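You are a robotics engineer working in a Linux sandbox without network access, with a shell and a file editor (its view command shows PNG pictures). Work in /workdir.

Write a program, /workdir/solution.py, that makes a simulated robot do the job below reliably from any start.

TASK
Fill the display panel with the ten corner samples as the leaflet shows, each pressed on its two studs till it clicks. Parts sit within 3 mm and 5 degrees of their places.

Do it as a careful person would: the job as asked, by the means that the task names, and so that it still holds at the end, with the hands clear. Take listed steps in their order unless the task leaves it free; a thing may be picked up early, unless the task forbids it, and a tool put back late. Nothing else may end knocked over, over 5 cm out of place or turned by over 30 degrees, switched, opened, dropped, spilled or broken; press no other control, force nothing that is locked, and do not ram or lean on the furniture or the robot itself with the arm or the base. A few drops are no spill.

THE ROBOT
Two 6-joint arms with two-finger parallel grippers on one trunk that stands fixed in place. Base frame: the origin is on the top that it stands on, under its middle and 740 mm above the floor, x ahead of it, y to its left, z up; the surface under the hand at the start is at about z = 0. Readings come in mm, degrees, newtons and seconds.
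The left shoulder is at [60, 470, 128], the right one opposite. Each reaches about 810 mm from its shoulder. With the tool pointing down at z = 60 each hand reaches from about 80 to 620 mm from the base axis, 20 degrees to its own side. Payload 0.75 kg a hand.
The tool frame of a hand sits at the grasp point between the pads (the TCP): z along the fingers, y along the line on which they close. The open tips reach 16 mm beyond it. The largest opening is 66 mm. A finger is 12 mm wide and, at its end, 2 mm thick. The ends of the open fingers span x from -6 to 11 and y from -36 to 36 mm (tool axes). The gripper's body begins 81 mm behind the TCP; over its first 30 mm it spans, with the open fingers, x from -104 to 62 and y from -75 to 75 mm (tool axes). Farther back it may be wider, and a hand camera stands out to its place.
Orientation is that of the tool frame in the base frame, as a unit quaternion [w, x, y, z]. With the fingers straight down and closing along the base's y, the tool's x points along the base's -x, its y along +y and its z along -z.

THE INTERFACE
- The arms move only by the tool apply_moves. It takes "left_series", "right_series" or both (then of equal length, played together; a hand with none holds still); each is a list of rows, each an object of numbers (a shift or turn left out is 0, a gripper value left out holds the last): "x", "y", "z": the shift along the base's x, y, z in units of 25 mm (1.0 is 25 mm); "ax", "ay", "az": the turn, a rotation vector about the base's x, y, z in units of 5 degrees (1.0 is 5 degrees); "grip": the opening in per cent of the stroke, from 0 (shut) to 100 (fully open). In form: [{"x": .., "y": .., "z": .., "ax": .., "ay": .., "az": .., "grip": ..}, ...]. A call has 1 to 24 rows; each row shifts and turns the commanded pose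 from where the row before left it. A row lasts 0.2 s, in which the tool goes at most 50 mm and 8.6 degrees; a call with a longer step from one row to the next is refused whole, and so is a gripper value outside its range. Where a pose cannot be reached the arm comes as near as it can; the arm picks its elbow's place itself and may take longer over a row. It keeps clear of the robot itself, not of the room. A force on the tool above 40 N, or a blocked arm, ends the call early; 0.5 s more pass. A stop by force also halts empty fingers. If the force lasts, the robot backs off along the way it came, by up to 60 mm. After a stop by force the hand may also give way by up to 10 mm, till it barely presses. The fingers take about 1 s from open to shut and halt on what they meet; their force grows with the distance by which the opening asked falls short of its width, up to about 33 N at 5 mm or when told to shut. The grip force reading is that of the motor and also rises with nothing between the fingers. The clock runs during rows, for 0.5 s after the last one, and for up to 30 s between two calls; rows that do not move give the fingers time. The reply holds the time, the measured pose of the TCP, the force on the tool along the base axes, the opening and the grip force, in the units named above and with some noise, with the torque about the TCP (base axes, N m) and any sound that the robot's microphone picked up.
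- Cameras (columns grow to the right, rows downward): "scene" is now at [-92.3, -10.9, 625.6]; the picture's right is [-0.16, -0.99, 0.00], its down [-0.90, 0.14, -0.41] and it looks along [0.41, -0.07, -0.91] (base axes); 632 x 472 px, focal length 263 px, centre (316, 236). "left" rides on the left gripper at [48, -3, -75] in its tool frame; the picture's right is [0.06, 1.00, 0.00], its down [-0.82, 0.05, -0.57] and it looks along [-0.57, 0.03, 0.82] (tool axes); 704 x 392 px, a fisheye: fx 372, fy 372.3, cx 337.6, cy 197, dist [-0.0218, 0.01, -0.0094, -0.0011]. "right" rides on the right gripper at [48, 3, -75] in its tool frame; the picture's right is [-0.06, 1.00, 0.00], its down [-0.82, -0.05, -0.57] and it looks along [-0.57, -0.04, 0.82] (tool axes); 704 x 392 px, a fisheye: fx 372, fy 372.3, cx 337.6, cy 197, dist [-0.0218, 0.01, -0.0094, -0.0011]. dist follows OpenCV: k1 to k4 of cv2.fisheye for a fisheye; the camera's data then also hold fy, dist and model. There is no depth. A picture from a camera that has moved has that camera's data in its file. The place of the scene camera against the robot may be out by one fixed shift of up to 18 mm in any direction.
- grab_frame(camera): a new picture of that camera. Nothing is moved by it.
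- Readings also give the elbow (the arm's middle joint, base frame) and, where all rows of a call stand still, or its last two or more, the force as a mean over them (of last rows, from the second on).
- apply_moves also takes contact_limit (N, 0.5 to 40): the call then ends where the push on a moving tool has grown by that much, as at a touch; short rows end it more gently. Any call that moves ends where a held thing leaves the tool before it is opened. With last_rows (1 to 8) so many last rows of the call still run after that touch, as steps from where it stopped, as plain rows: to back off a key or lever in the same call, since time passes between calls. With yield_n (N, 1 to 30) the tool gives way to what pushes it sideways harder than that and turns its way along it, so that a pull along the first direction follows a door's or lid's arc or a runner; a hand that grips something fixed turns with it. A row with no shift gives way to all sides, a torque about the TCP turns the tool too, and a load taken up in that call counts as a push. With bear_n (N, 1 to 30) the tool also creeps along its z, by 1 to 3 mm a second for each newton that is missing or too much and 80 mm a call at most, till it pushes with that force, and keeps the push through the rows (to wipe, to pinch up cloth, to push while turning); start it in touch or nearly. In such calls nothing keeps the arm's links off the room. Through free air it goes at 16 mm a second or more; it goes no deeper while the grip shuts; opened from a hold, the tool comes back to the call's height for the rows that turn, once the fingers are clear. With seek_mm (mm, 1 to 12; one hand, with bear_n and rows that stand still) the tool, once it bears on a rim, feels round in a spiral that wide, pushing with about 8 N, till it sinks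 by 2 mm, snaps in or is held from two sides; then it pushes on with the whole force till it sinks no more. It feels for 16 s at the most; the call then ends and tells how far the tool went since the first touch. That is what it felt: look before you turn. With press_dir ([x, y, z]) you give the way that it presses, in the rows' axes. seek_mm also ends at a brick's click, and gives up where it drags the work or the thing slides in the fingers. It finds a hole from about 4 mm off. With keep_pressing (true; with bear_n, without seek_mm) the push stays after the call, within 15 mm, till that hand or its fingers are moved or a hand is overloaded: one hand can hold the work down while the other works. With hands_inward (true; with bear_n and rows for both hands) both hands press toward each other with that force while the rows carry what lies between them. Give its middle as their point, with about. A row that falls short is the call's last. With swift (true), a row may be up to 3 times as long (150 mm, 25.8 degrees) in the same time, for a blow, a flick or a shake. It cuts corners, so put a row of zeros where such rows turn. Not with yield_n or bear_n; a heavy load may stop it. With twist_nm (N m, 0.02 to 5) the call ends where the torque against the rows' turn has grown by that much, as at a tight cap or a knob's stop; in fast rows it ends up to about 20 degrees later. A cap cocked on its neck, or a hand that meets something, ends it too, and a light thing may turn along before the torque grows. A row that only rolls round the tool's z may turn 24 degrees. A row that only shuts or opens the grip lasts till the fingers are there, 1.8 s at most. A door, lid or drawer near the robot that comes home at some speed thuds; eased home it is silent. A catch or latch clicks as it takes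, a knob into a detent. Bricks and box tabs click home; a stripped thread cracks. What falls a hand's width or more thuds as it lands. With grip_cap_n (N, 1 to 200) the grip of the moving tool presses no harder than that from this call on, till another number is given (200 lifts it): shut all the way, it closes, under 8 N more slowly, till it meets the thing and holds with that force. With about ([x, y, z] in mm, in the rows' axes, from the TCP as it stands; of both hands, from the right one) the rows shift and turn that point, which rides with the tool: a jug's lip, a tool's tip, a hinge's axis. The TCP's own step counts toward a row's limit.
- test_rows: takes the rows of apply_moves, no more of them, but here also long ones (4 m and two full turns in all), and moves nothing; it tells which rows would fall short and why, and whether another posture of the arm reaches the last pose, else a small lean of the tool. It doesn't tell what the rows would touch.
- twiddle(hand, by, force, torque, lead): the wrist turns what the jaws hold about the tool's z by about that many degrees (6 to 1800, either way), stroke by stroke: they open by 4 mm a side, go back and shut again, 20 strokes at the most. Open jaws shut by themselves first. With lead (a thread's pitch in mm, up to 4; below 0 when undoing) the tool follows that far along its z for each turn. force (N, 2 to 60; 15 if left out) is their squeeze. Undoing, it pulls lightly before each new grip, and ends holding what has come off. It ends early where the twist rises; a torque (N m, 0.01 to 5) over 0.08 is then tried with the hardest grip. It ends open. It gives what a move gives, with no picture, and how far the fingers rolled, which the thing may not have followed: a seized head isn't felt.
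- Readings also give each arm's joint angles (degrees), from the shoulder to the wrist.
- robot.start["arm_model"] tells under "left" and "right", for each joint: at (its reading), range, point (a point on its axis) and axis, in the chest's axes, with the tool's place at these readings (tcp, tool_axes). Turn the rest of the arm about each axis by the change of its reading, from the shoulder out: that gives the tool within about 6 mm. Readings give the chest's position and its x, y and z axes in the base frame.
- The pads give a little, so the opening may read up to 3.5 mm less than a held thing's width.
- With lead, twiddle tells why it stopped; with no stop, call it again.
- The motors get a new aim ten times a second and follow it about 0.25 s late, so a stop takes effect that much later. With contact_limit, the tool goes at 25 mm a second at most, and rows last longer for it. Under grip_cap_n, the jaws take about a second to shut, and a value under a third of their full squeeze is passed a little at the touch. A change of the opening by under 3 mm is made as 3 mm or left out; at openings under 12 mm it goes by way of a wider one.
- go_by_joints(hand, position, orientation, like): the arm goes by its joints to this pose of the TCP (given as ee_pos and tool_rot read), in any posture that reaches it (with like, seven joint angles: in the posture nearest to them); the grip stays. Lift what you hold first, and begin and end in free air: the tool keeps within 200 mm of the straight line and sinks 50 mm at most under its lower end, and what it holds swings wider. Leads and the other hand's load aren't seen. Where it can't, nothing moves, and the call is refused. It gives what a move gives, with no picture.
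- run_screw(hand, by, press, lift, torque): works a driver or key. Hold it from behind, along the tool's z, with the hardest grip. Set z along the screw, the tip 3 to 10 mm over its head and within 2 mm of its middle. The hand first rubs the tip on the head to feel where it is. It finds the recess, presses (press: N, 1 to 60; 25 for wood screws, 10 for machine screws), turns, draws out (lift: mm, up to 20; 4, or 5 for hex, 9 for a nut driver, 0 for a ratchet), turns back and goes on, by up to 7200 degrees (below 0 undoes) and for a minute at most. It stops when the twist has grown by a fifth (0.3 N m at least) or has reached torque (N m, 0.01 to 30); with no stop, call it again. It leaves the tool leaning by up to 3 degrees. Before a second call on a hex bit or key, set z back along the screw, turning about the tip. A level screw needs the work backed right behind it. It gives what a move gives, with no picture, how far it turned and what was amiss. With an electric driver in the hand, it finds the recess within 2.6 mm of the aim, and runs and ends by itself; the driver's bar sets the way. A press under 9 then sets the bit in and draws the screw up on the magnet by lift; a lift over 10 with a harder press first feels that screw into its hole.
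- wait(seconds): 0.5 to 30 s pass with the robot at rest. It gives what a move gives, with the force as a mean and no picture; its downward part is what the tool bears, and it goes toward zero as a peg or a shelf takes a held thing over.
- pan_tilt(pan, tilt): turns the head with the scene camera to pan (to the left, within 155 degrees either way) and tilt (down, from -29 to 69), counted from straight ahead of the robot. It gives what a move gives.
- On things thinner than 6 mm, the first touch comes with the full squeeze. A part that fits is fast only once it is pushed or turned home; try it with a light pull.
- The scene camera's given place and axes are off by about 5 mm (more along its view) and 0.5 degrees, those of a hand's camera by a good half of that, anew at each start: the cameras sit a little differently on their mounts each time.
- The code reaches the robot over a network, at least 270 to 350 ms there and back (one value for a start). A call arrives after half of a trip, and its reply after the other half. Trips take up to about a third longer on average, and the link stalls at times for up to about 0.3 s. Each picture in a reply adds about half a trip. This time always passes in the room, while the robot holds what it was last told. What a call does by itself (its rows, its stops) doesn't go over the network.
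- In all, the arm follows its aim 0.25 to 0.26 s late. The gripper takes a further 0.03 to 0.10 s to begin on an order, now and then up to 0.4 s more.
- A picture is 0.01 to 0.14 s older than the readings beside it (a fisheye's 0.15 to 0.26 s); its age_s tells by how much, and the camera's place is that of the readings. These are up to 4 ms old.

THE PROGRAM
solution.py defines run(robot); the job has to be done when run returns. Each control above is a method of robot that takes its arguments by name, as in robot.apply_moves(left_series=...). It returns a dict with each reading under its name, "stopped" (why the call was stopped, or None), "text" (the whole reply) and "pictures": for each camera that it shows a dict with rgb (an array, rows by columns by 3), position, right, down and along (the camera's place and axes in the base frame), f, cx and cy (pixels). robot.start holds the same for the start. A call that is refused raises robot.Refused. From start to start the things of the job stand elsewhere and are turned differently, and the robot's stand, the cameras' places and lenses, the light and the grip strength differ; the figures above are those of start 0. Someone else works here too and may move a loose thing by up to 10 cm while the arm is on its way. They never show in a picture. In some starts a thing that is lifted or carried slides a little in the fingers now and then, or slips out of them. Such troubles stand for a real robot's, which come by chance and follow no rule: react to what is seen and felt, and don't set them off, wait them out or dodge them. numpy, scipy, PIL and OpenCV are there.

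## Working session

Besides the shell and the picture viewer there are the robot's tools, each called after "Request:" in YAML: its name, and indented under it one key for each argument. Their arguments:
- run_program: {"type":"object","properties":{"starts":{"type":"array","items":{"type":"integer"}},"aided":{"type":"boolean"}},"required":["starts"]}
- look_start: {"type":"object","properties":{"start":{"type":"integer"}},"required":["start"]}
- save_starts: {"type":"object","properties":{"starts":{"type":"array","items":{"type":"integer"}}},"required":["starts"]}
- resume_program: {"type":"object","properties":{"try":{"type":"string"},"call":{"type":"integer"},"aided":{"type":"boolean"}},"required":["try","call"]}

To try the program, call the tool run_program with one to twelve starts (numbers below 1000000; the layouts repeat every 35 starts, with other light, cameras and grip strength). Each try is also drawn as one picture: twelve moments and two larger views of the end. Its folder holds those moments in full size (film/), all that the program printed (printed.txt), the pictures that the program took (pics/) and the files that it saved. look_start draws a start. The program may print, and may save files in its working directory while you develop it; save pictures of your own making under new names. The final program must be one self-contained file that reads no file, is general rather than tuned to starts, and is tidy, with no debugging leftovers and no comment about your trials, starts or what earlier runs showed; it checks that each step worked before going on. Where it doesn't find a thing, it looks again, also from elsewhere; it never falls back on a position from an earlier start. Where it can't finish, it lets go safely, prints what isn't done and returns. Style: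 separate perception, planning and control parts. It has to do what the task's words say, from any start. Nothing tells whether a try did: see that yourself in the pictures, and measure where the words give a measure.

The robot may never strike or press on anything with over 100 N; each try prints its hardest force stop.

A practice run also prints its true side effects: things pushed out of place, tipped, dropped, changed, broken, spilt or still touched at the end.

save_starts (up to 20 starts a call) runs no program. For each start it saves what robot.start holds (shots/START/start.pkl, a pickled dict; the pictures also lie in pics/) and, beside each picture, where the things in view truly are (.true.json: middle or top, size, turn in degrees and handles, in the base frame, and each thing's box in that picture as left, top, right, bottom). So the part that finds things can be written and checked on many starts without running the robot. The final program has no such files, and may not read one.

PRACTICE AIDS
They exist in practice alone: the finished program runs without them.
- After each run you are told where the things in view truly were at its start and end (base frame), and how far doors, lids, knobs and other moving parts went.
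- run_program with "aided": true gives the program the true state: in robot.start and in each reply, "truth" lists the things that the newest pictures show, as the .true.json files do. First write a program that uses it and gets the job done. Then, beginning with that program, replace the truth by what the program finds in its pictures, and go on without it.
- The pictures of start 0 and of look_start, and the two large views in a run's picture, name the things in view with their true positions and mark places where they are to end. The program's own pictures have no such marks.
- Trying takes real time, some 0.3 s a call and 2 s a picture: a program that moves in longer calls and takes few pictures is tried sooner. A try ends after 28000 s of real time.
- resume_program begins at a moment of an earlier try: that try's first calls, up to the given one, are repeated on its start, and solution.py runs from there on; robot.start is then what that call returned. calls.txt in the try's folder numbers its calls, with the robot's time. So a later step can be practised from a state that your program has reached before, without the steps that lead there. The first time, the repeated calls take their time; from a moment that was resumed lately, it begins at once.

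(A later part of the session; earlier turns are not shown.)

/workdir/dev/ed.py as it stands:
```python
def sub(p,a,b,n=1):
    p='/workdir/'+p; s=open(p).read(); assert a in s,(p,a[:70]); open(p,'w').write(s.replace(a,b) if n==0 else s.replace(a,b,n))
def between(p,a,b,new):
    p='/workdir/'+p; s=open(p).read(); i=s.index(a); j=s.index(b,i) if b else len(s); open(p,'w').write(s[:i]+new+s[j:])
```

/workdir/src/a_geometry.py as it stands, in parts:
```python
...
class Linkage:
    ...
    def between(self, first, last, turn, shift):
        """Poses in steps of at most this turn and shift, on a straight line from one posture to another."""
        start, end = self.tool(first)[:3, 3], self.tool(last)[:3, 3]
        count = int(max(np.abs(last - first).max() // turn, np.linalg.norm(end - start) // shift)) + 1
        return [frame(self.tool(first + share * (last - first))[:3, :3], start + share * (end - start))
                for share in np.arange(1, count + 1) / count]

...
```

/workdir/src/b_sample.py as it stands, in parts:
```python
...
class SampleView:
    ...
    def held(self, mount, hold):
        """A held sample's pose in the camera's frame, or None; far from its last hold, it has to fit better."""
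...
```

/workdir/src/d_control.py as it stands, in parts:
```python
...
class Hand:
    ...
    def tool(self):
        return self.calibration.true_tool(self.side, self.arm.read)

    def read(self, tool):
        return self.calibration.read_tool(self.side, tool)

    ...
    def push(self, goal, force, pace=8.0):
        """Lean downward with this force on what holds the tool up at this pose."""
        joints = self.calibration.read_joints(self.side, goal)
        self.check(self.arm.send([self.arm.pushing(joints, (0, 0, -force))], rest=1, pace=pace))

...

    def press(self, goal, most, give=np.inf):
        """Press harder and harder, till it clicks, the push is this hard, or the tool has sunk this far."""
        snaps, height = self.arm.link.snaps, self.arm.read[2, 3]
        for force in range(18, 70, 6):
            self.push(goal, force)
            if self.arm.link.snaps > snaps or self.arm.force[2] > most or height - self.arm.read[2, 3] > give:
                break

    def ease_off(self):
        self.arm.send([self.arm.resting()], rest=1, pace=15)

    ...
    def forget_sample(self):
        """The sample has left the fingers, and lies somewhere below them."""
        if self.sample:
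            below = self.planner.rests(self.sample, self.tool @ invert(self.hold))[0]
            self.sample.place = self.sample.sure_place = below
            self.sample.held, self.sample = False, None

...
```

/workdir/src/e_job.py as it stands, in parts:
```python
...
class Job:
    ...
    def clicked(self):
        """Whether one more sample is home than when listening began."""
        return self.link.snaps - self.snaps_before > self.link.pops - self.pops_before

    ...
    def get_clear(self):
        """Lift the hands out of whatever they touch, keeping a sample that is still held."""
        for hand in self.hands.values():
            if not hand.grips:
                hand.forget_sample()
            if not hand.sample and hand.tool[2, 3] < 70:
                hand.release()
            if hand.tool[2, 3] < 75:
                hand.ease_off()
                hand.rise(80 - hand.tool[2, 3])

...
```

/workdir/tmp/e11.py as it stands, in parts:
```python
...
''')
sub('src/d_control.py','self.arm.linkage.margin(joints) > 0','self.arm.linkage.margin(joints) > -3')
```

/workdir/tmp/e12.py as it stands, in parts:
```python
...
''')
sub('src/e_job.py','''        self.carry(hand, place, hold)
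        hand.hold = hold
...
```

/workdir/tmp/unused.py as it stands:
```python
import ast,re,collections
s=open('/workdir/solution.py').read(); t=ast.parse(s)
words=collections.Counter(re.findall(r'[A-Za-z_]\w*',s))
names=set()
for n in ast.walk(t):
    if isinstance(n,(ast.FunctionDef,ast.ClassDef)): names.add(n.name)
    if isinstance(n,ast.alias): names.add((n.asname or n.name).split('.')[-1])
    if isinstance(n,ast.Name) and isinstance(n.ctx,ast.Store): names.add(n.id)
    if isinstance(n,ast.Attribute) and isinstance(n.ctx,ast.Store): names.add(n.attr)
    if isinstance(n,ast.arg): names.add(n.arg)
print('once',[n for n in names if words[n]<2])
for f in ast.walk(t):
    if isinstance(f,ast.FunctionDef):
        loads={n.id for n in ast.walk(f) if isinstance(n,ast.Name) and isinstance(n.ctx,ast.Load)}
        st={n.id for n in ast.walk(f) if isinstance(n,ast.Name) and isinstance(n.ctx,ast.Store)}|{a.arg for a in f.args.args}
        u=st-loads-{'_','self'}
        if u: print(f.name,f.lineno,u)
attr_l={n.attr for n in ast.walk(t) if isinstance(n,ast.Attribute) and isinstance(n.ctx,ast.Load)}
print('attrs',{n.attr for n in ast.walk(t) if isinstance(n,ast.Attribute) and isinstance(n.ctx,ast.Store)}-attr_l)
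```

```bash
cd /workdir && python - <<'E'
import sys; sys.path.insert(0,'dev')
from ed import *
between('src/d_control.py','    def press(self','    def ease_off','''    def press(self, goal, most, give=np.inf):
        """Press harder and harder, till it clicks, the push is this hard or stopped, or the tool has sunk this far."""
        snaps, height = self.arm.link.snaps, self.arm.read[2, 3]
        with suppress(Setback):
            for force in range(18, 70, 6):
                self.push(goal, force)
                if self.arm.link.snaps > snaps or self.arm.force[2] > most or height - self.arm.read[2, 3] > give:
                    break

''')
sub('src/e_job.py','''        """Lift the hands out of whatever they touch, keeping a sample that is still held."""
        for hand in self.hands.values():
            if not hand.grips:
                hand.forget_sample()
            if not hand.sample and hand.tool[2, 3] < 70:
''','''        """Lift the hands out of whatever they touch, keeping a sample that is still held, unless it has clicked."""
        for hand in self.hands.values():
            if not hand.grips:
                hand.forget_sample()
            if (not hand.sample or self.clicked()) and hand.tool[2, 3] < 70:
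''')
E
awk 'length>120' src/*.py; python tmp/unused.py; python dev/build.py; cat src/a_geometry.py src/b_survey.py
```

```text
once ['__getattr__', '__add__']
edges 386 {'eye'}
edges 404 {'eye', 'spacing'}
edges 743 {'eye', 'spacing'}
attrs {'told'}
2263 lines
"""Fill the display panel with the ten corner samples, as the leaflet shows.

Lengths are in mm, angles in degrees, forces in N. A pose is a 4 x 4 matrix.
"Read" poses come from the motors; "true" poses are the calibrated ones.
"""
from contextlib import suppress
from copy import copy
from dataclasses import dataclass, field
from functools import partial
from itertools import product
from operator import itemgetter

import cv2
import numpy as np
from scipy import ndimage
from scipy.optimize import linprog
from scipy.spatial.transform import Rotation


# ======================================================================
# Geometry
# ======================================================================

def pose(position=(0, 0, 0), turn=(0, 0, 0)):
    """The pose with this position and this rotation vector."""
    matrix = np.eye(4)
    matrix[:3, :3] = cv2.Rodrigues(np.radians(np.asarray(turn, float)))[0]
    matrix[:3, 3] = position
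    return matrix


def frame(axes, position):
    matrix = np.eye(4)
    matrix[:3, :3] = axes
    matrix[:3, 3] = position
    return matrix


def flat_pose(x, y, z, yaw):
    return pose((x, y, z), (0, 0, yaw))


def invert(matrix):
    return frame(matrix[:3, :3].T, -matrix[:3, :3].T @ matrix[:3, 3])


def transform(matrix, points):
    return np.asarray(points) @ matrix[:3, :3].T + matrix[:3, 3]


def step_pose(step):
    """The pose of a step: three shifts and a rotation vector."""
    return pose(step[:3], step[3:])


def step_of(matrix):
    return np.r_[matrix[:3, 3], np.degrees(Rotation.from_matrix(matrix[:3, :3]).as_rotvec())]


def shifted(matrix, shift):
    return pose(shift) @ matrix


def raised(matrix, height):
    return shifted(matrix, (0, 0, height))


def yaw_of(matrix):
    return np.degrees(np.arctan2(matrix[1, 0], matrix[0, 0]))


def tilt_of(matrix):
    return np.degrees(np.arccos(np.clip(matrix[2, 2], -1, 1)))


def unit(vectors):
    return vectors / (np.linalg.norm(vectors, axis=-1, keepdims=True) + 1e-12)


def grid(*axes):
    """Every combination of the values on these axes, one a row."""
    return np.stack(np.meshgrid(*axes, indexing="ij"), -1).reshape(-1, len(axes)).astype(float)


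def span(reach, step):
    """Evenly spaced values from -reach to reach, zero among them."""
    count = int(round(reach / step))
    return np.arange(-count, count + 1) * float(step)


def jacobian(function, point, delta=1e-3):
    base = function(point)
    return np.stack([(function(point + delta * e) - base) / delta for e in np.eye(len(point))], 1)


def spread_about(pivot, spread):
    """The covariance of a thing's steps, when it shifts and turns by this much in a pivot's frame."""
    slopes = jacobian(lambda step: step_of(pivot @ step_pose(step) @ invert(pivot)), np.zeros(6))
    return slopes @ np.diag(spread) ** 2 @ slopes.T


class Linkage:
    """An arm's joints: waist, shoulder, elbow, forearm roll, wrist and tool roll."""

    USED = [0, 1, 3, 4, 5, 6]

    def __init__(self, model, chest):
        points = np.array(model["point"])
        upper = points[3] - points[1]
        self.shoulder = points[1] + chest
        self.upper = np.linalg.norm(upper)
        self.crank = np.degrees(np.arccos(upper[2] / self.upper)) - model["at"][1]
        self.fore = np.linalg.norm(points[5] - points[3])
        self.hand = np.linalg.norm(model["tcp"] - points[5])
        self.limits = np.array(model["range"])[self.USED]
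        mirror = np.sign(model["axis"][0][2])
        self.signs = np.array([mirror, 1, 1, mirror, 1, mirror])

    def chain(self, joints):
        """The tool's pose, a point on each joint's axis, and those axes."""
        waist = pose(self.shoulder, (0, 0, joints[0]))
        elbow = transform(waist @ pose(turn=(0, joints[1] + self.crank, 0)), (0, 0, self.upper))
        fore = frame(waist[:3, :3], elbow) @ pose(turn=(0, joints[1] + joints[2], 0))
        wrist = fore @ pose((0, 0, self.fore), (0, 0, joints[3])) @ pose(turn=(0, joints[4], 0))
        tool = wrist @ pose((0, 0, self.hand), (0, 0, joints[5]))
        points = np.array([self.shoulder, self.shoulder, elbow, elbow, wrist[:3, 3], wrist[:3, 3]])
        axes = np.array([waist[:3, 2], waist[:3, 1], waist[:3, 1], fore[:3, 2], wrist[:3, 1], tool[:3, 2]])
        return tool, points, axes

    def tool(self, joints):
        return self.chain(joints)[0]

    def joints(self, tool):
        """The joint angles of a tool pose; beyond reach the arm comes out stretched."""
        x, y, z = tool[:3, 3] - self.hand * tool[:3, 2] - self.shoulder
        cosine = (x * x + y * y + z * z - self.upper ** 2 - self.fore ** 2) / (2 * self.upper * self.fore)
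        bend = np.arccos(np.clip(cosine, -1, 1))
        rise = np.arctan2(np.hypot(x, y), z)
        rise -= np.arctan2(self.fore * np.sin(bend), self.upper + self.fore * np.cos(bend))
        waist, rise, bend = np.degrees([np.arctan2(y, x), rise, bend])
        rest = invert(pose(turn=(0, 0, waist)) @ pose(turn=(0, rise + bend, 0))) @ tool
        wrist = np.degrees([np.arctan2(rest[1, 2], rest[0, 2]), np.arccos(np.clip(rest[2, 2], -1, 1)),
                            np.arctan2(rest[2, 1], -rest[2, 0])])
        return np.r_[waist, rise - self.crank, bend + self.crank, wrist]

    def between(self, first, last, turn, shift):
        """Poses in steps of at most this turn and shift, on a straight line from one posture to another."""
        start, end = self.tool(first)[:3, 3], self.tool(last)[:3, 3]
        count = int(max(np.abs(last - first).max() // turn, np.linalg.norm(end - start) // shift)) + 1
        return [frame(self.tool(first + share * (last - first))[:3, :3], start + share * (end - start))
                for share in np.arange(1, count + 1) / count]

    def margin(self, joints):
        """The angle left to the nearest joint stop, or to a nearly stretched elbow or wrist."""
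        stops = min((joints - self.limits[:, 0]).min(), (self.limits[:, 1] - joints).min())
        return min(stops, joints[2] - self.crank - 24, joints[4] - 20)

    def torques(self, joints, force, at=None):
        """The joint torques (N m) with which the arm exerts a force, at the TCP unless told."""
        tool, points, axes = self.chain(joints)
        levers = (tool[:3, 3] if at is None else at) - points
        return (np.cross(levers, force) * axes).sum(1) / 1000

    def loads(self, joints):
        """How the arm's own weight loads each joint, on a scale of about one."""
        tool, points, _ = self.chain(joints)
        arm = self.torques(joints, (0, 0, -2), points[4])
        hand = self.torques(joints, (0, 0, -5), tool[:3, 3])
        return np.r_[arm[:3], hand[3:]]


# ======================================================================
# Perception: the table, from the head's camera
# ======================================================================

BOARD_HALF, BOARD_TOP = np.array([165.0, 430.0]), 9.0
LEAFLET_HALF, LEAFLET_LEAN = np.array([148.5, 210.0]), 27.0
CELL, CORNER_MIDDLE = 3.0, 26.0


class Survey:
    """Finds the panel, the board and the loose samples in a picture of the head's camera."""

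    def __init__(self, picture):
        self.picture = picture
        self.edges = EdgeView(picture, spacing=5.0, shrink=1, blur=1.3)

    def search(self, model, camera, place, reach, turn, count=1):
        """A model's best poses in the camera's frame, within a reach and a turn of a level place."""
        back = invert(camera)
        poses = [back @ place @ flat_pose(0, 0, 0, yaw) for yaw in span(turn, 2.5)]
        shifts = grid(span(reach, 7), span(reach, 7), [0]) @ back[:3, :3].T
        return [placed for _, placed in self.edges.search(model, poses, shifts, count)]

    def panel(self, camera, seated=()):
        """The panel's pose in the camera's frame, or None."""
        spread = np.diag([4, 4, 6, 0.2, 0.2, 1]) ** 2
        starts = self.search(Slab(PANEL_HALF, 5.7), camera, flat_pose(360, 0, PANEL_TOP, 0), 160, 30, 2)
        fit = max((PanelView(self.picture, start, seated).fit(spread) for start in starts), key=lambda fit: fit.support)
        return fit.placed if fit.support > 0.5 else None

    def board(self, camera, panel):
        """The board's pose, looked for round the panel that lies on it."""
        start, = self.search(Slab(BOARD_HALF, 8), camera, raised(panel, BOARD_TOP - PANEL_TOP), 110, 30)
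        fit = self.edges.fit(Slab(BOARD_HALF, 8), start, np.diag([6, 6, 0.1, 0.01, 0.01, 2]) ** 2, (4, 2))
        found = camera @ fit.placed
        return flat_pose(*found[:2, 3], BOARD_TOP, yaw_of(found))

    def leaflet(self, camera, board):
        """Where along the board the leaflet, which leans back behind it, has its middle; or None."""
        back = invert(camera) @ board
        leaning = pose(turn=(0, LEAFLET_LEAN - 90, 0)) @ pose((LEAFLET_HALF[0], 0, 0))
        poses = [back @ flat_pose(BOARD_HALF[0] + 35, 0, -BOARD_TOP, yaw) @ leaning for yaw in span(4, 1)]
        shifts = grid(span(30, 3), span(150, 3), [0]) @ back[:3, :3].T
        (score, placed), = self.edges.search(Slab(LEAFLET_HALF, 0), poses, shifts)
        return (invert(back) @ placed)[1, 3] if score > 0.44 else None

    def likenesses(self, points, white, names):
        """For a map of points: how much more each is like a sample than like the ground round it."""
        colours = (self.picture.colours(points) - white).astype(np.float32)
        scale = np.float32([60, 120, 120])
        ground = (cv2.medianBlur(np.clip(colours * scale + 128, 0, 255).astype(np.uint8), 31) - np.float32(128)) / scale
        other = 0.08 + 4 * np.exp(-(((colours - ground) / np.float32([0.1, 0.025, 0.035])) ** 2).sum(2) / 2)
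        for name in names:
            like = np.exp(-MOULDINGS[name].unlikeness(colours) ** 2 / 2)
            yield name, (like / (like + other)).astype(np.float32)

    @staticmethod
    def corner_peaks(likeness, free, count):
        """The cells and yaws at which a map looks most like two legs with nothing alike round them."""
        inside = np.array([(10, 10), (30, 10), (48, 10), (66, 10), (10, 30), (10, 48), (10, 66)])
        around = np.array([(45, -18), (-18, 45), (42, 42), (70, 38), (38, 70), (95, 10), (10, 95)])
        pad, (rows, columns) = 30, likeness.shape
        padded, yaws, scores = np.pad(cv2.GaussianBlur(likeness, (0, 0), 1.3), pad), np.arange(0, 360, 15), []
        for yaw in yaws:
            offsets = (np.r_[inside, around] - CORNER_MIDDLE) @ flat_pose(0, 0, 0, -yaw)[:2, :2] / CELL + pad
            values = np.array([padded[a:a + rows, b:b + columns] for a, b in np.round(offsets).astype(int)])
            legs, ring = values[:len(inside)], values[len(inside):]
            scores.append(0.7 * (legs.mean(0) - ring.mean(0)) + 0.3 * (legs.min(0) - ring.max(0)))
        best, turn = np.max(scores, 0) * free, np.argmax(scores, 0)
        cells = np.argwhere((best == ndimage.maximum_filter(best, 7)) & (best > max(0.06, 0.3 * best.max())))
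        cells = cells[np.argsort(-best[tuple(cells.T)])[:count]]
        return [(best[tuple(cell)], tuple(cell), yaws[turn[tuple(cell)]]) for cell in cells]

    def samples(self, camera, board, white, names, is_free):
        """Where these samples may lie, if they are at the board's level: (merit, name, place)."""
        back = invert(camera)
        xs, ys = np.arange(-390, 390, CELL), span(600, CELL)
        cells = grid(xs, ys, [9]).reshape(len(xs), len(ys), 3)
        free = is_free(transform(board, cells).reshape(-1, 3)).reshape(cells.shape[:2])
        shifts, found = grid(span(12, 2), span(12, 2), [0]) @ back[:3, :3].T, []
        for name, likeness in self.likenesses(transform(back @ board, cells), white, names):
            moulding = MOULDINGS[name]
            for shape, cell, yaw in self.corner_peaks(likeness, free, 12):
                place = board @ flat_pose(*cells[cell][:2], 0, yaw) @ pose((-CORNER_MIDDLE, -CORNER_MIDDLE, 0))
                poses = [back @ moulding.turned(place, (0, 0, turn)) for turn in span(12, 6)]
                (edges, placed), = self.edges.search(moulding, poses, shifts)
                colour = np.median(self.picture.colours(transform(placed, moulding.face_points())), 0) - white
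                found.append((edges + 0.3 * shape - 0.03 * moulding.unlikeness(colour), name, camera @ placed))
        return found
```

```bash
cd /workdir && rm -rf keep/src_042 && cp -r src keep/src_042 && cp solution.py keep/solution_042.py && grep -n -i -E "truth|pickle|open\(|TODO|debug" solution.py; tail -8 solution.py
```

```text
            self.persist("Withdrawing", self.withdraw, self.get_clear)


def run(robot):
    job = Job(robot)
    job.do()
    missing = [sample.name for sample in job.samples if not sample.seated]
    print(f"Not on the panel: {', '.join(missing)}." if missing else "All ten samples have clicked onto the panel.")
```

Request:
run_program:
  starts: [1039,1040,1041,1042,1043,1044,1045,1046,1047,1048,1049,1050]

```text
start 1039: the program ran to its end; ended at 558 s after 314 calls; force stops 0; side effects: none; picture: runs/042_start1039/film.png
truly, at the start (base frame, mm): gold corner sample middle [386.0, 343.0, 19.0], turned -66.0 degrees; black corner sample middle [468.0, 187.0, 18.0], turned 3.0 degrees; red corner sample middle [358.0, -240.0, 18.0], turned -77.0 degrees; white corner sample middle [358.0, 210.0, 18.0], turned -91.0 degrees; green corner sample middle [115.0, -228.0, 9.0], turned -176.0 degrees; blue corner sample middle [264.0, -457.0, 16.0], turned -178.0 degrees; silver corner sample middle [464.0, -394.0, 18.0], turned 130.0 degrees; brown corner sample middle [191.0, 215.0, 19.0], turned -168.0 degrees; pink corner sample middle [218.0, 341.0, 18.0], turned -179.0 degrees; orange corner sample middle [463.0, -240.0, 18.0], turned -76.0 degrees; display panel middle [357.0, -15.0, 20.0], turned -90.0 degrees; sample job board middle [357.0, -15.0, 5.0], turned -90.0 degrees; leaflet middle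 [647.0, -1.0, 133.0], turned -90.0 degrees
truly, at the end (base frame, mm): gold corner sample middle [448.0, 49.0, 35.0], turned -90.0 degrees; black corner sample middle [400.0, 49.0, 34.0], turned -89.0 degrees; red corner sample middle [349.0, 49.0, 34.0], turned -90.0 degrees; white corner sample middle [299.0, 49.0, 34.0], turned -90.0 degrees; green corner sample middle [249.0, 49.0, 34.0], turned -90.0 degrees; blue corner sample middle [449.0, -79.0, 35.0], turned -90.0 degrees; silver corner sample middle [400.0, -79.0, 34.0], turned -90.0 degrees; brown corner sample middle [349.0, -79.0, 35.0], turned -90.0 degrees; pink corner sample middle [300.0, -79.0, 34.0], turned -90.0 degrees; orange corner sample middle [249.0, -79.0, 34.0], turned -90.0 degrees; yellow shirt middle [424.0, 509.0, 36.0], its own corners (two of the hem, then the upper outer ends) [[319.0, 494.0, 6.0], [408.0, 469.0, 6.0], [493.0, 448.0, 12.0], [353.0, 565.0, 5.0]], the middle of its top edge [525.0, 559.0, 12.0], 21% lying open; shirt tray middle [422.0, 505.0, 45.0], turned -90.0 degrees; display panel middle [356.0, -15.0, 20.0], turned -90.0 degrees; sample job board middle [357.0, -15.0, 5.0], turned -90.0 degrees
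All ten samples have clicked onto the panel.

start 1040: the program ran to its end; ended at 532 s after 289 calls; force stops 0; side effects: none; picture: runs/042_start1040/film.png
truly, at the start (base frame, mm): gold corner sample middle [459.0, 342.0, 19.0], turned 174.0 degrees; black corner sample middle [464.0, 210.0, 18.0], turned -89.0 degrees; red corner sample middle [358.0, -240.0, 18.0], turned -77.0 degrees; white corner sample middle [358.0, 210.0, 18.0], turned -91.0 degrees; green corner sample middle [253.0, -240.0, 18.0], turned -92.0 degrees; blue corner sample middle [253.0, -425.0, 19.0], turned -169.0 degrees; silver corner sample middle [442.0, -386.0, 18.0], turned 74.0 degrees; brown corner sample middle [227.0, 196.0, 19.0], turned 107.0 degrees; pink corner sample middle [233.0, 371.0, 18.0], turned -4.0 degrees; orange corner sample middle [463.0, -240.0, 18.0], turned -76.0 degrees; display panel middle [357.0, -15.0, 20.0], turned -90.0 degrees; sample job board middle [357.0, -15.0, 5.0], turned -90.0 degrees; leaflet middle [642.0, 0.0, 133.0], turned -88.0 degrees; yellow shirt middle [424.0, 509.0, 36.0], its own corners (two of the hem, then the upper outer ends) [[319.0, 494.0, 6.0], [408.0, 469.0, 6.0], [493.0, 448.0, 12.0], [353.0, 565.0, 5.0]], the middle of its top edge [525.0, 559.0, 12.0], 21% lying open; shirt tray middle [422.0, 505.0, 45.0], turned -90.0 degrees
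truly, at the end (base frame, mm): gold corner sample middle [449.0, 50.0, 35.0], turned -90.0 degrees; black corner sample middle [401.0, 50.0, 34.0], turned -90.0 degrees; red corner sample middle [350.0, 50.0, 34.0], turned -90.0 degrees; white corner sample middle [299.0, 51.0, 34.0], turned -90.0 degrees; green corner sample middle [250.0, 51.0, 34.0], turned -90.0 degrees; blue corner sample middle [449.0, -78.0, 35.0], turned -90.0 degrees; silver corner sample middle [400.0, -78.0, 34.0], turned -90.0 degrees; brown corner sample middle [348.0, -78.0, 35.0], turned -90.0 degrees; pink corner sample middle [300.0, -77.0, 34.0], turned -90.0 degrees; orange corner sample middle [249.0, -77.0, 34.0], turned -90.0 degrees; yellow shirt middle [424.0, 509.0, 36.0], its own corners (two of the hem, then the upper outer ends) [[319.0, 494.0, 6.0], [408.0, 469.0, 6.0], [493.0, 448.0, 12.0], [353.0, 565.0, 5.0]], the middle of its top edge [525.0, 559.0, 12.0], 21% lying open; shirt tray middle [422.0, 505.0, 45.0], turned -90.0 degrees; display panel middle [356.0, -14.0, 20.0], turned -90.0 degrees; sample job board middle [357.0, -15.0, 5.0], turned -90.0 degrees
All ten samples have clicked onto the panel.

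start 1041: the program ran to its end; ended at 647 s after 367 calls; force stops 0; side effects: none; picture: runs/042_start1041/film.png
truly, at the start (base frame, mm): gold corner sample middle [417.0, 345.0, 19.0], turned -78.0 degrees; black corner sample middle [464.0, 210.0, 18.0], turned -89.0 degrees; red corner sample middle [385.0, -435.0, 18.0], turned 103.0 degrees; white corner sample middle [513.0, 350.0, 18.0], turned -88.0 degrees; green corner sample middle [204.0, -235.0, 18.0], turned -117.0 degrees; blue corner sample middle [229.0, -442.0, 19.0], turned -155.0 degrees; silver corner sample middle [506.0, -383.0, 18.0], turned 175.0 degrees; brown corner sample middle [210.0, 209.0, 19.0], turned -79.0 degrees; pink corner sample middle [228.0, 367.0, 18.0], turned 49.0 degrees; orange corner sample middle [463.0, -240.0, 18.0], turned -76.0 degrees; display panel middle [357.0, -15.0, 20.0], turned -90.0 degrees; sample job board middle [357.0, -15.0, 5.0], turned -90.0 degrees; leaflet middle [636.0, -9.0, 133.0], turned -90.0 degrees
truly, at the end (base frame, mm): gold corner sample middle [449.0, 50.0, 35.0], turned -90.0 degrees; black corner sample middle [401.0, 50.0, 34.0], turned -90.0 degrees; red corner sample middle [350.0, 50.0, 34.0], turned -90.0 degrees; white corner sample middle [299.0, 50.0, 34.0], turned -90.0 degrees; green corner sample middle [250.0, 50.0, 34.0], turned -90.0 degrees; blue corner sample middle [450.0, -78.0, 35.0], turned -90.0 degrees; silver corner sample middle [401.0, -78.0, 34.0], turned -90.0 degrees; brown corner sample middle [349.0, -78.0, 35.0], turned -90.0 degrees; pink corner sample middle [301.0, -78.0, 34.0], turned -90.0 degrees; orange corner sample middle [250.0, -78.0, 34.0],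 turned -90.0 degrees; yellow shirt middle [424.0, 509.0, 36.0], its own corners (two of the hem, then the upper outer ends) [[319.0, 494.0, 6.0], [407.0, 469.0, 6.0], [493.0, 448.0, 12.0], [353.0, 565.0, 5.0]], the middle of its top edge [525.0, 559.0, 12.0], 21% lying open; shirt tray middle [422.0, 505.0, 45.0], turned -90.0 degrees; display panel middle [357.0, -14.0, 20.0], turned -90.0 degrees
The gold sample: it isn't seen in the fingers.
The pink sample: the left hand was stopped: stopped in row 6 (left hand): the held thing left the tool; the commanded pose is now the measured one.
All ten samples have clicked onto the panel.

start 1042: the program ran to its end; ended at 643 s after 311 calls; force stops 0; side effects: none; picture: runs/042_start1042/film.png
truly, at the start (base frame, mm): gold corner sample middle [446.0, 355.0, 19.0], turned 34.0 degrees; black corner sample middle [464.0, 210.0, 18.0], turned -89.0 degrees; red corner sample middle [324.0, -259.0, 18.0], turned 170.0 degrees; white corner sample middle [358.0, 210.0, 18.0], turned -91.0 degrees; green corner sample middle [178.0, -249.0, 15.0], turned 73.0 degrees; blue corner sample middle [238.0, -396.0, 19.0], turned -39.0 degrees; silver corner sample middle [465.0, -445.0, 18.0], turned -161.0 degrees; brown corner sample middle [174.0, 205.0, 17.0], turned 162.0 degrees; pink corner sample middle [237.0, 342.0, 18.0], turned 114.0 degrees; orange corner sample middle [463.0, -240.0, 18.0], turned -76.0 degrees; display panel middle [357.0, -15.0, 20.0], turned -90.0 degrees; sample job board middle [357.0, -15.0, 5.0], turned -90.0 degrees; leaflet middle [646.0, 21.0, 133.0], turned -90.0 degrees
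truly, at the end (base frame, mm): gold corner sample middle [449.0, 49.0, 35.0], turned -90.0 degrees; black corner sample middle [401.0, 49.0, 34.0], turned -90.0 degrees; red corner sample middle [350.0, 49.0, 34.0], turned -90.0 degrees; white corner sample middle [299.0, 49.0, 34.0], turned -90.0 degrees; green corner sample middle [250.0, 49.0, 34.0], turned -90.0 degrees; blue corner sample middle [450.0, -79.0, 35.0], turned -90.0 degrees; silver corner sample middle [400.0, -79.0, 34.0], turned -90.0 degrees; brown corner sample middle [349.0, -79.0, 35.0], turned -90.0 degrees; pink corner sample middle [301.0, -79.0, 34.0], turned -90.0 degrees; orange corner sample middle [250.0, -79.0, 34.0], turned -90.0 degrees; yellow shirt middle [424.0, 509.0, 36.0], its own corners (two of the hem, then the upper outer ends) [[319.0, 494.0, 6.0], [408.0, 469.0, 6.0], [493.0, 448.0, 12.0], [353.0, 565.0, 5.0]], the middle of its top edge [525.0, 559.0, 12.0], 21% lying open; shirt tray middle [422.0, 505.0, 45.0], turned -90.0 degrees; display panel middle [357.0, -15.0, 20.0], turned -90.0 degrees
The silver sample: it isn't where it was seen.
The silver sample: no grasp reaches it.
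The silver sample: no grasp reaches it.
All ten samples have clicked onto the panel.

start 1043: the program ran to its end; ended at 694 s after 353 calls; force stops 0; side effects: none; picture: runs/042_start1043/film.png
truly, at the start (base frame, mm): gold corner sample middle [362.0, 347.0, 19.0], turned 107.0 degrees; black corner sample middle [464.0, 210.0, 18.0], turned -89.0 degrees; red corner sample middle [330.0, -244.0, 18.0], turned -166.0 degrees; white corner sample middle [358.0, 210.0, 18.0], turned -91.0 degrees; green corner sample middle [200.0, -236.0, 18.0], turned 86.0 degrees; blue corner sample middle [302.0, -446.0, 18.0], turned -100.0 degrees; silver corner sample middle [441.0, -456.0, 16.0], turned 74.0 degrees; brown corner sample middle [188.0, 189.0, 19.0], turned 165.0 degrees; pink corner sample middle [239.0, 316.0, 18.0], turned 166.0 degrees; orange corner sample middle [474.0, -276.0, 18.0], turned -88.0 degrees; display panel middle [357.0, -15.0, 20.0], turned -90.0 degrees; sample job board middle [357.0, -15.0, 5.0], turned -90.0 degrees; leaflet middle [639.0, -55.0, 133.0], turned -90.0 degrees; yellow shirt middle [424.0, 509.0, 36.0], its own corners (two of the hem, then the upper outer ends) [[319.0, 494.0, 6.0], [407.0, 469.0, 6.0], [493.0, 448.0, 12.0], [353.0, 565.0, 5.0]], the middle of its top edge [525.0, 559.0, 12.0], 21% lying open; shirt tray middle [422.0, 505.0, 45.0], turned -90.0 degrees
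truly, at the end (base frame, mm): gold corner sample middle [449.0, 49.0, 35.0], turned -90.0 degrees; black corner sample middle [401.0, 50.0, 34.0], turned -90.0 degrees; red corner sample middle [350.0, 50.0, 34.0], turned -90.0 degrees; white corner sample middle [299.0, 50.0, 34.0], turned -90.0 degrees; green corner sample middle [250.0, 50.0, 34.0], turned -90.0 degrees; blue corner sample middle [450.0, -79.0, 35.0], turned -90.0 degrees; silver corner sample middle [400.0, -79.0, 34.0], turned -90.0 degrees; brown corner sample middle [349.0, -78.0, 35.0], turned -90.0 degrees; pink corner sample middle [301.0, -78.0, 34.0], turned -90.0 degrees; orange corner sample middle [250.0, -78.0, 34.0], turned -90.0 degrees; yellow shirt middle [424.0, 509.0, 36.0], its own corners (two of the hem, then the upper outer ends) [[319.0, 494.0, 6.0], [407.0, 469.0, 6.0], [493.0, 448.0, 12.0], [353.0, 565.0, 5.0]], the middle of its top edge [525.0, 559.0, 12.0], 21% lying open; shirt tray middle [422.0, 505.0, 45.0], turned -90.0 degrees; display panel middle [357.0, -14.0, 20.0], turned -90.0 degrees; sample job board middle [357.0, -15.0, 5.0], turned -90.0 degrees
The orange sample: the right hand was stopped: stopped in row 6 (right hand): the held thing left the tool; the commanded pose is now the measured one.
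All ten samples have clicked onto the panel.

start 1044: the program ran to its end; ended at 534 s after 298 calls; force stops 0; side effects: none; picture: runs/042_start1044/film.png
truly, at the start (base frame, mm): gold corner sample middle [417.0, 345.0, 19.0], turned -78.0 degrees; black corner sample middle [464.0, 210.0, 18.0], turned -89.0 degrees; red corner sample middle [358.0, -240.0, 18.0], turned -77.0 degrees; white corner sample middle [358.0, 210.0, 18.0], turned -91.0 degrees; green corner sample middle [200.0, -236.0, 18.0], turned -56.0 degrees; blue corner sample middle [208.0, -432.0, 19.0], turned 170.0 degrees; silver corner sample middle [438.0, -429.0, 18.0], turned 131.0 degrees; brown corner sample middle [252.0, 210.0, 19.0], turned -94.0 degrees; pink corner sample middle [270.0, 347.0, 18.0], turned -179.0 degrees; orange corner sample middle [463.0, -240.0, 18.0], turned -76.0 degrees; display panel middle [357.0, -15.0, 20.0], turned -90.0 degrees; sample job board middle [357.0, -15.0, 5.0], turned -90.0 degrees; leaflet middle [646.0, -9.0, 133.0], turned -91.0 degrees; yellow shirt middle [424.0, 509.0, 36.0], its own corners (two of the hem, then the upper outer ends) [[319.0, 494.0, 6.0], [408.0, 469.0, 6.0], [493.0, 448.0, 12.0], [353.0, 565.0, 5.0]], the middle of its top edge [525.0, 559.0, 12.0], 21% lying open; shirt tray middle [422.0, 505.0, 45.0], turned -90.0 degrees
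truly, at the end (base frame, mm): gold corner sample middle [448.0, 48.0, 35.0], turned -90.0 degrees; black corner sample middle [400.0, 48.0, 34.0], turned -90.0 degrees; red corner sample middle [349.0, 48.0, 34.0], turned -90.0 degrees; white corner sample middle [298.0, 48.0, 34.0], turned -90.0 degrees; green corner sample middle [249.0, 49.0, 34.0], turned -90.0 degrees; blue corner sample middle [449.0, -80.0, 35.0], turned -90.0 degrees; silver corner sample middle [399.0, -80.0, 34.0], turned -90.0 degrees; brown corner sample middle [348.0, -80.0, 35.0], turned -90.0 degrees; pink corner sample middle [300.0, -80.0, 34.0], turned -90.0 degrees; orange corner sample middle [249.0, -79.0, 34.0], turned -90.0 degrees; yellow shirt middle [424.0, 509.0, 36.0], its own corners (two of the hem, then the upper outer ends) [[319.0, 494.0, 6.0], [408.0, 469.0, 6.0], [493.0, 448.0, 12.0], [353.0, 565.0, 5.0]], the middle of its top edge [525.0, 559.0, 12.0], 21% lying open; shirt tray middle [422.0, 505.0, 45.0], turned -90.0 degrees; display panel middle [356.0, -16.0, 20.0], turned -90.0 degrees
All ten samples have clicked onto the panel.

start 1045: the program ran to its end; ended at 632 s after 329 calls; force stops 0; side effects: none; picture: runs/042_start1045/film.png
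truly, at the start (base frame, mm): gold corner sample middle [492.0, 329.0, 19.0], turned -21.0 degrees; black corner sample middle [464.0, 210.0, 18.0], turned -89.0 degrees; red corner sample middle [319.0, -290.0, 18.0], turned 71.0 degrees; white corner sample middle [358.0, 210.0, 18.0], turned -91.0 degrees; green corner sample middle [61.0, -189.0, 9.0], turned 165.0 degrees; blue corner sample middle [299.0, -432.0, 19.0], turned -109.0 degrees; silver corner sample middle [447.0, -358.0, 18.0], turned -174.0 degrees; brown corner sample middle [172.0, 174.0, 17.0], turned -174.0 degrees; pink corner sample middle [208.0, 384.0, 18.0], turned 107.0 degrees; orange corner sample middle [463.0, -240.0, 18.0], turned -76.0 degrees; display panel middle [357.0, -15.0, 20.0], turned -90.0 degrees; sample job board middle [357.0, -15.0, 5.0], turned -90.0 degrees; leaflet middle [647.0, -1.0, 133.0], turned -90.0 degrees
truly, at the end (base frame, mm): gold corner sample middle [449.0, 49.0, 35.0], turned -90.0 degrees; black corner sample middle [401.0, 49.0, 34.0], turned -90.0 degrees; red corner sample middle [350.0, 49.0, 34.0], turned -90.0 degrees; white corner sample middle [299.0, 49.0, 34.0], turned -90.0 degrees; green corner sample middle [250.0, 49.0, 34.0], turned -90.0 degrees; blue corner sample middle [450.0, -79.0, 35.0], turned -90.0 degrees; silver corner sample middle [401.0, -79.0, 34.0], turned -90.0 degrees; brown corner sample middle [349.0, -79.0, 35.0], turned -89.0 degrees; pink corner sample middle [301.0, -79.0, 34.0], turned -90.0 degrees; orange corner sample middle [250.0, -79.0, 34.0], turned -90.0 degrees; yellow shirt middle [424.0, 509.0, 36.0], its own corners (two of the hem, then the upper outer ends) [[319.0, 494.0, 6.0],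 [407.0, 469.0, 6.0], [493.0, 448.0, 12.0], [353.0, 565.0, 5.0]], the middle of its top edge [525.0, 559.0, 12.0], 21% lying open; shirt tray middle [422.0, 505.0, 45.0], turned -90.0 degrees; display panel middle [357.0, -15.0, 20.0], turned -90.0 degrees; sample job board middle [357.0, -15.0, 5.0], turned -90.0 degrees
All ten samples have clicked onto the panel.

start 1046: the program ran to its end; ended at 664 s after 348 calls; force stops 0; side effects: none; picture: runs/042_start1046/film.png
truly, at the start (base frame, mm): gold corner sample middle [457.0, 341.0, 19.0], turned 152.0 degrees; black corner sample middle [466.0, 174.0, 18.0], turned 0.0 degrees; red corner sample middle [358.0, -240.0, 18.0], turned -77.0 degrees; white corner sample middle [358.0, 210.0, 18.0], turned -91.0 degrees; green corner sample middle [143.0, -216.0, 9.0], turned 79.0 degrees; blue corner sample middle [205.0, -377.0, 19.0], turned -51.0 degrees; silver corner sample middle [396.0, -430.0, 18.0], turned -129.0 degrees; brown corner sample middle [205.0, 210.0, 19.0], turned 140.0 degrees; pink corner sample middle [226.0, 363.0, 18.0], turned 57.0 degrees; orange corner sample middle [463.0, -240.0, 18.0], turned -76.0 degrees; display panel middle [357.0, -15.0, 20.0], turned -90.0 degrees; sample job board middle [357.0, -15.0, 5.0], turned -90.0 degrees; leaflet middle [641.0, -53.0, 133.0], turned -91.0 degrees
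truly, at the end (base frame, mm): gold corner sample middle [449.0, 50.0, 35.0], turned -90.0 degrees; black corner sample middle [401.0, 50.0, 34.0], turned -90.0 degrees; red corner sample middle [350.0, 50.0, 34.0], turned -90.0 degrees; white corner sample middle [299.0, 50.0, 34.0], turned -91.0 degrees; green corner sample middle [250.0, 50.0, 34.0], turned -90.0 degrees; blue corner sample middle [449.0, -78.0, 35.0], turned -90.0 degrees; silver corner sample middle [400.0, -78.0, 34.0], turned -90.0 degrees; brown corner sample middle [348.0, -78.0, 35.0], turned -91.0 degrees; pink corner sample middle [300.0, -78.0, 34.0], turned -90.0 degrees; orange corner sample middle [249.0, -78.0, 34.0], turned -90.0 degrees; yellow shirt middle [424.0, 509.0, 36.0], its own corners (two of the hem, then the upper outer ends) [[319.0, 494.0, 6.0], [407.0, 469.0, 6.0], [493.0, 448.0, 12.0], [353.0, 565.0, 5.0]], the middle of its top edge [525.0, 559.0, 12.0], 21% lying open; shirt tray middle [422.0, 505.0, 45.0], turned -90.0 degrees; display panel middle [356.0, -14.0, 20.0], turned -90.0 degrees; sample job board middle [357.0, -15.0, 5.0], turned -90.0 degrees
All ten samples have clicked onto the panel.

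start 1047: the program ran to its end; ended at 528 s after 289 calls; force stops 0; side effects: none; picture: runs/042_start1047/film.png
truly, at the start (base frame, mm): gold corner sample middle [484.0, 343.0, 19.0], turned -118.0 degrees; black corner sample middle [457.0, 197.0, 18.0], turned 93.0 degrees; red corner sample middle [358.0, -240.0, 18.0], turned -77.0 degrees; white corner sample middle [358.0, 210.0, 18.0], turned -91.0 degrees; green corner sample middle [131.0, -172.0, 9.0], turned 7.0 degrees; blue corner sample middle [280.0, -411.0, 19.0], turned 29.0 degrees; silver corner sample middle [464.0, -403.0, 18.0], turned -76.0 degrees; brown corner sample middle [225.0, 188.0, 19.0], turned 163.0 degrees; pink corner sample middle [289.0, 346.0, 18.0], turned -75.0 degrees; orange corner sample middle [463.0, -240.0, 18.0], turned -76.0 degrees; display panel middle [357.0, -15.0, 20.0], turned -90.0 degrees; sample job board middle [357.0, -15.0, 5.0], turned -90.0 degrees; leaflet middle [642.0, -44.0, 133.0], turned -91.0 degrees
truly, at the end (base frame, mm): gold corner sample middle [449.0, 49.0, 35.0], turned -90.0 degrees; black corner sample middle [401.0, 49.0, 34.0], turned -90.0 degrees; red corner sample middle [350.0, 49.0, 34.0], turned -90.0 degrees; white corner sample middle [299.0, 49.0, 34.0], turned -90.0 degrees; green corner sample middle [250.0, 49.0, 34.0], turned -90.0 degrees; blue corner sample middle [450.0, -79.0, 35.0], turned -90.0 degrees; silver corner sample middle [401.0, -79.0, 34.0], turned -90.0 degrees; brown corner sample middle [349.0, -79.0, 35.0], turned -90.0 degrees; pink corner sample middle [301.0, -79.0, 34.0], turned -90.0 degrees; orange corner sample middle [250.0, -79.0, 34.0], turned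 -90.0 degrees; yellow shirt middle [424.0, 509.0, 36.0], its own corners (two of the hem, then the upper outer ends) [[319.0, 494.0, 6.0], [407.0, 469.0, 6.0], [493.0, 448.0, 12.0], [353.0, 565.0, 5.0]], the middle of its top edge [525.0, 559.0, 12.0], 21% lying open; shirt tray middle [422.0, 505.0, 45.0], turned -90.0 degrees; display panel middle [357.0, -15.0, 20.0], turned -90.0 degrees; sample job board middle [357.0, -15.0, 5.0], turned -90.0 degrees
All ten samples have clicked onto the panel.

start 1048: the program ran to its end; ended at 621 s after 343 calls; force stops 0; side effects: none; picture: runs/042_start1048/film.png
truly, at the start (base frame, mm): gold corner sample middle [483.0, 373.0, 19.0], turned 8.0 degrees; black corner sample middle [464.0, 210.0, 18.0], turned -89.0 degrees; red corner sample middle [358.0, -240.0, 18.0], turned -77.0 degrees; white corner sample middle [358.0, 210.0, 18.0], turned -91.0 degrees; green corner sample middle [165.0, -243.0, 14.0], turned -95.0 degrees; blue corner sample middle [205.0, -384.0, 19.0], turned 134.0 degrees; silver corner sample middle [470.0, -440.0, 18.0], turned -177.0 degrees; brown corner sample middle [189.0, 202.0, 19.0], turned -142.0 degrees; pink corner sample middle [261.0, 348.0, 18.0], turned -44.0 degrees; orange corner sample middle [343.0, -452.0, 17.0], turned -55.0 degrees; display panel middle [357.0, -15.0, 20.0], turned -90.0 degrees; sample job board middle [357.0, -15.0, 5.0], turned -90.0 degrees; leaflet middle [637.0, -52.0, 133.0], turned -91.0 degrees
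truly, at the end (base frame, mm): gold corner sample middle [449.0, 49.0, 35.0], turned -90.0 degrees; black corner sample middle [400.0, 49.0, 34.0], turned -91.0 degrees; red corner sample middle [350.0, 49.0, 34.0], turned -91.0 degrees; white corner sample middle [299.0, 50.0, 34.0], turned -91.0 degrees; green corner sample middle [250.0, 50.0, 34.0], turned -90.0 degrees; blue corner sample middle [449.0, -79.0, 35.0], turned -90.0 degrees; silver corner sample middle [399.0, -79.0, 34.0], turned -90.0 degrees; brown corner sample middle [348.0, -79.0, 35.0], turned -90.0 degrees; pink corner sample middle [300.0, -78.0, 34.0], turned -90.0 degrees; orange corner sample middle [249.0, -78.0, 34.0], turned -91.0 degrees; yellow shirt middle [424.0, 509.0, 36.0], its own corners (two of the hem, then the upper outer ends) [[319.0, 494.0, 6.0], [407.0, 469.0, 6.0], [493.0, 448.0, 12.0], [353.0, 565.0, 5.0]], the middle of its top edge [525.0, 559.0, 12.0], 21% lying open; shirt tray middle [422.0, 505.0, 45.0], turned -90.0 degrees; display panel middle [356.0, -15.0, 20.0], turned -90.0 degrees; sample job board middle [357.0, -15.0, 5.0], turned -90.0 degrees
All ten samples have clicked onto the panel.

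start 1049: the program ran to its end; ended at 560 s after 300 calls; force stops 0; side effects: none; picture: runs/042_start1049/film.png
truly, at the start (base frame, mm): gold corner sample middle [382.0, 332.0, 19.0], turned -13.0 degrees; black corner sample middle [464.0, 210.0, 18.0], turned -89.0 degrees; red corner sample middle [317.0, -253.0, 18.0], turned 3.0 degrees; white corner sample middle [358.0, 210.0, 18.0], turned -91.0 degrees; green corner sample middle [162.0, -236.0, 13.0], turned 114.0 degrees; blue corner sample middle [221.0, -406.0, 19.0], turned -103.0 degrees; silver corner sample middle [414.0, -407.0, 18.0], turned 97.0 degrees; brown corner sample middle [220.0, 204.0, 19.0], turned -3.0 degrees; pink corner sample middle [217.0, 351.0, 18.0], turned 31.0 degrees; orange corner sample middle [453.0, -273.0, 18.0], turned 25.0 degrees; display panel middle [357.0, -15.0, 20.0], turned -90.0 degrees; sample job board middle [357.0, -15.0, 5.0], turned -90.0 degrees; leaflet middle [634.0, 27.0, 133.0], turned -90.0 degrees
truly, at the end (base frame, mm): gold corner sample middle [449.0, 50.0, 35.0], turned -90.0 degrees; black corner sample middle [401.0, 50.0, 34.0], turned -89.0 degrees; red corner sample middle [350.0, 50.0, 34.0], turned -90.0 degrees; white corner sample middle [299.0, 50.0, 34.0], turned -90.0 degrees; green corner sample middle [250.0, 50.0, 34.0], turned -90.0 degrees; blue corner sample middle [450.0, -78.0, 35.0], turned -90.0 degrees; silver corner sample middle [401.0, -78.0, 34.0], turned -90.0 degrees; brown corner sample middle [349.0, -78.0, 35.0], turned -90.0 degrees; pink corner sample middle [301.0, -78.0, 34.0], turned -90.0 degrees; orange corner sample middle [250.0, -78.0, 34.0], turned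 -90.0 degrees; yellow shirt middle [424.0, 509.0, 36.0], its own corners (two of the hem, then the upper outer ends) [[319.0, 494.0, 6.0], [407.0, 469.0, 6.0], [493.0, 448.0, 12.0], [353.0, 565.0, 5.0]], the middle of its top edge [525.0, 559.0, 12.0], 21% lying open; shirt tray middle [422.0, 505.0, 45.0], turned -90.0 degrees; display panel middle [357.0, -14.0, 20.0], turned -90.0 degrees; sample job board middle [357.0, -15.0, 5.0], turned -90.0 degrees
All ten samples have clicked onto the panel.

start 1050: the program ran to its end; ended at 679 s after 336 calls; force stops 0; side effects: none; picture: runs/042_start1050/film.png
truly, at the start (base frame, mm): gold corner sample middle [452.0, 347.0, 19.0], turned 98.0 degrees; black corner sample middle [464.0, 210.0, 18.0], turned -89.0 degrees; red corner sample middle [358.0, -240.0, 18.0], turned -77.0 degrees; white corner sample middle [358.0, 210.0, 18.0], turned -91.0 degrees; green corner sample middle [253.0, -240.0, 18.0], turned -92.0 degrees; blue corner sample middle [202.0, -476.0, 14.0], turned 124.0 degrees; silver corner sample middle [509.0, -399.0, 18.0], turned 51.0 degrees; brown corner sample middle [92.0, 172.0, 10.0], turned -32.0 degrees; pink corner sample middle [289.0, 346.0, 18.0], turned -75.0 degrees; orange corner sample middle [463.0, -240.0, 18.0], turned -76.0 degrees; display panel middle [357.0, -15.0, 20.0], turned -90.0 degrees; sample job board middle [357.0, -15.0, 5.0], turned -90.0 degrees; leaflet middle [649.0, -1.0, 133.0], turned -90.0 degrees
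truly, at the end (base frame, mm): gold corner sample middle [448.0, 48.0, 35.0], turned -90.0 degrees; black corner sample middle [400.0, 48.0, 34.0], turned -90.0 degrees; red corner sample middle [350.0, 48.0, 34.0], turned -90.0 degrees; white corner sample middle [299.0, 48.0, 34.0], turned -90.0 degrees; green corner sample middle [250.0, 48.0, 34.0], turned -90.0 degrees; blue corner sample middle [449.0, -80.0, 35.0], turned -90.0 degrees; silver corner sample middle [400.0, -80.0, 34.0], turned -90.0 degrees; brown corner sample middle [348.0, -80.0, 35.0], turned -91.0 degrees; pink corner sample middle [300.0, -80.0, 34.0], turned -90.0 degrees; orange corner sample middle [249.0, -80.0, 34.0], turned -90.0 degrees; yellow shirt middle [424.0, 509.0, 36.0], its own corners (two of the hem, then the upper outer ends) [[319.0, 494.0, 6.0], [408.0, 469.0, 6.0], [493.0, 448.0, 12.0], [353.0, 565.0, 5.0]], the middle of its top edge [525.0, 559.0, 12.0], 21% lying open; shirt tray middle [422.0, 505.0, 45.0], turned -90.0 degrees; display panel middle [356.0, -16.0, 20.0], turned -90.0 degrees; sample job board middle [357.0, -15.0, 5.0], turned -90.0 degrees
All ten samples have clicked onto the panel.
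```

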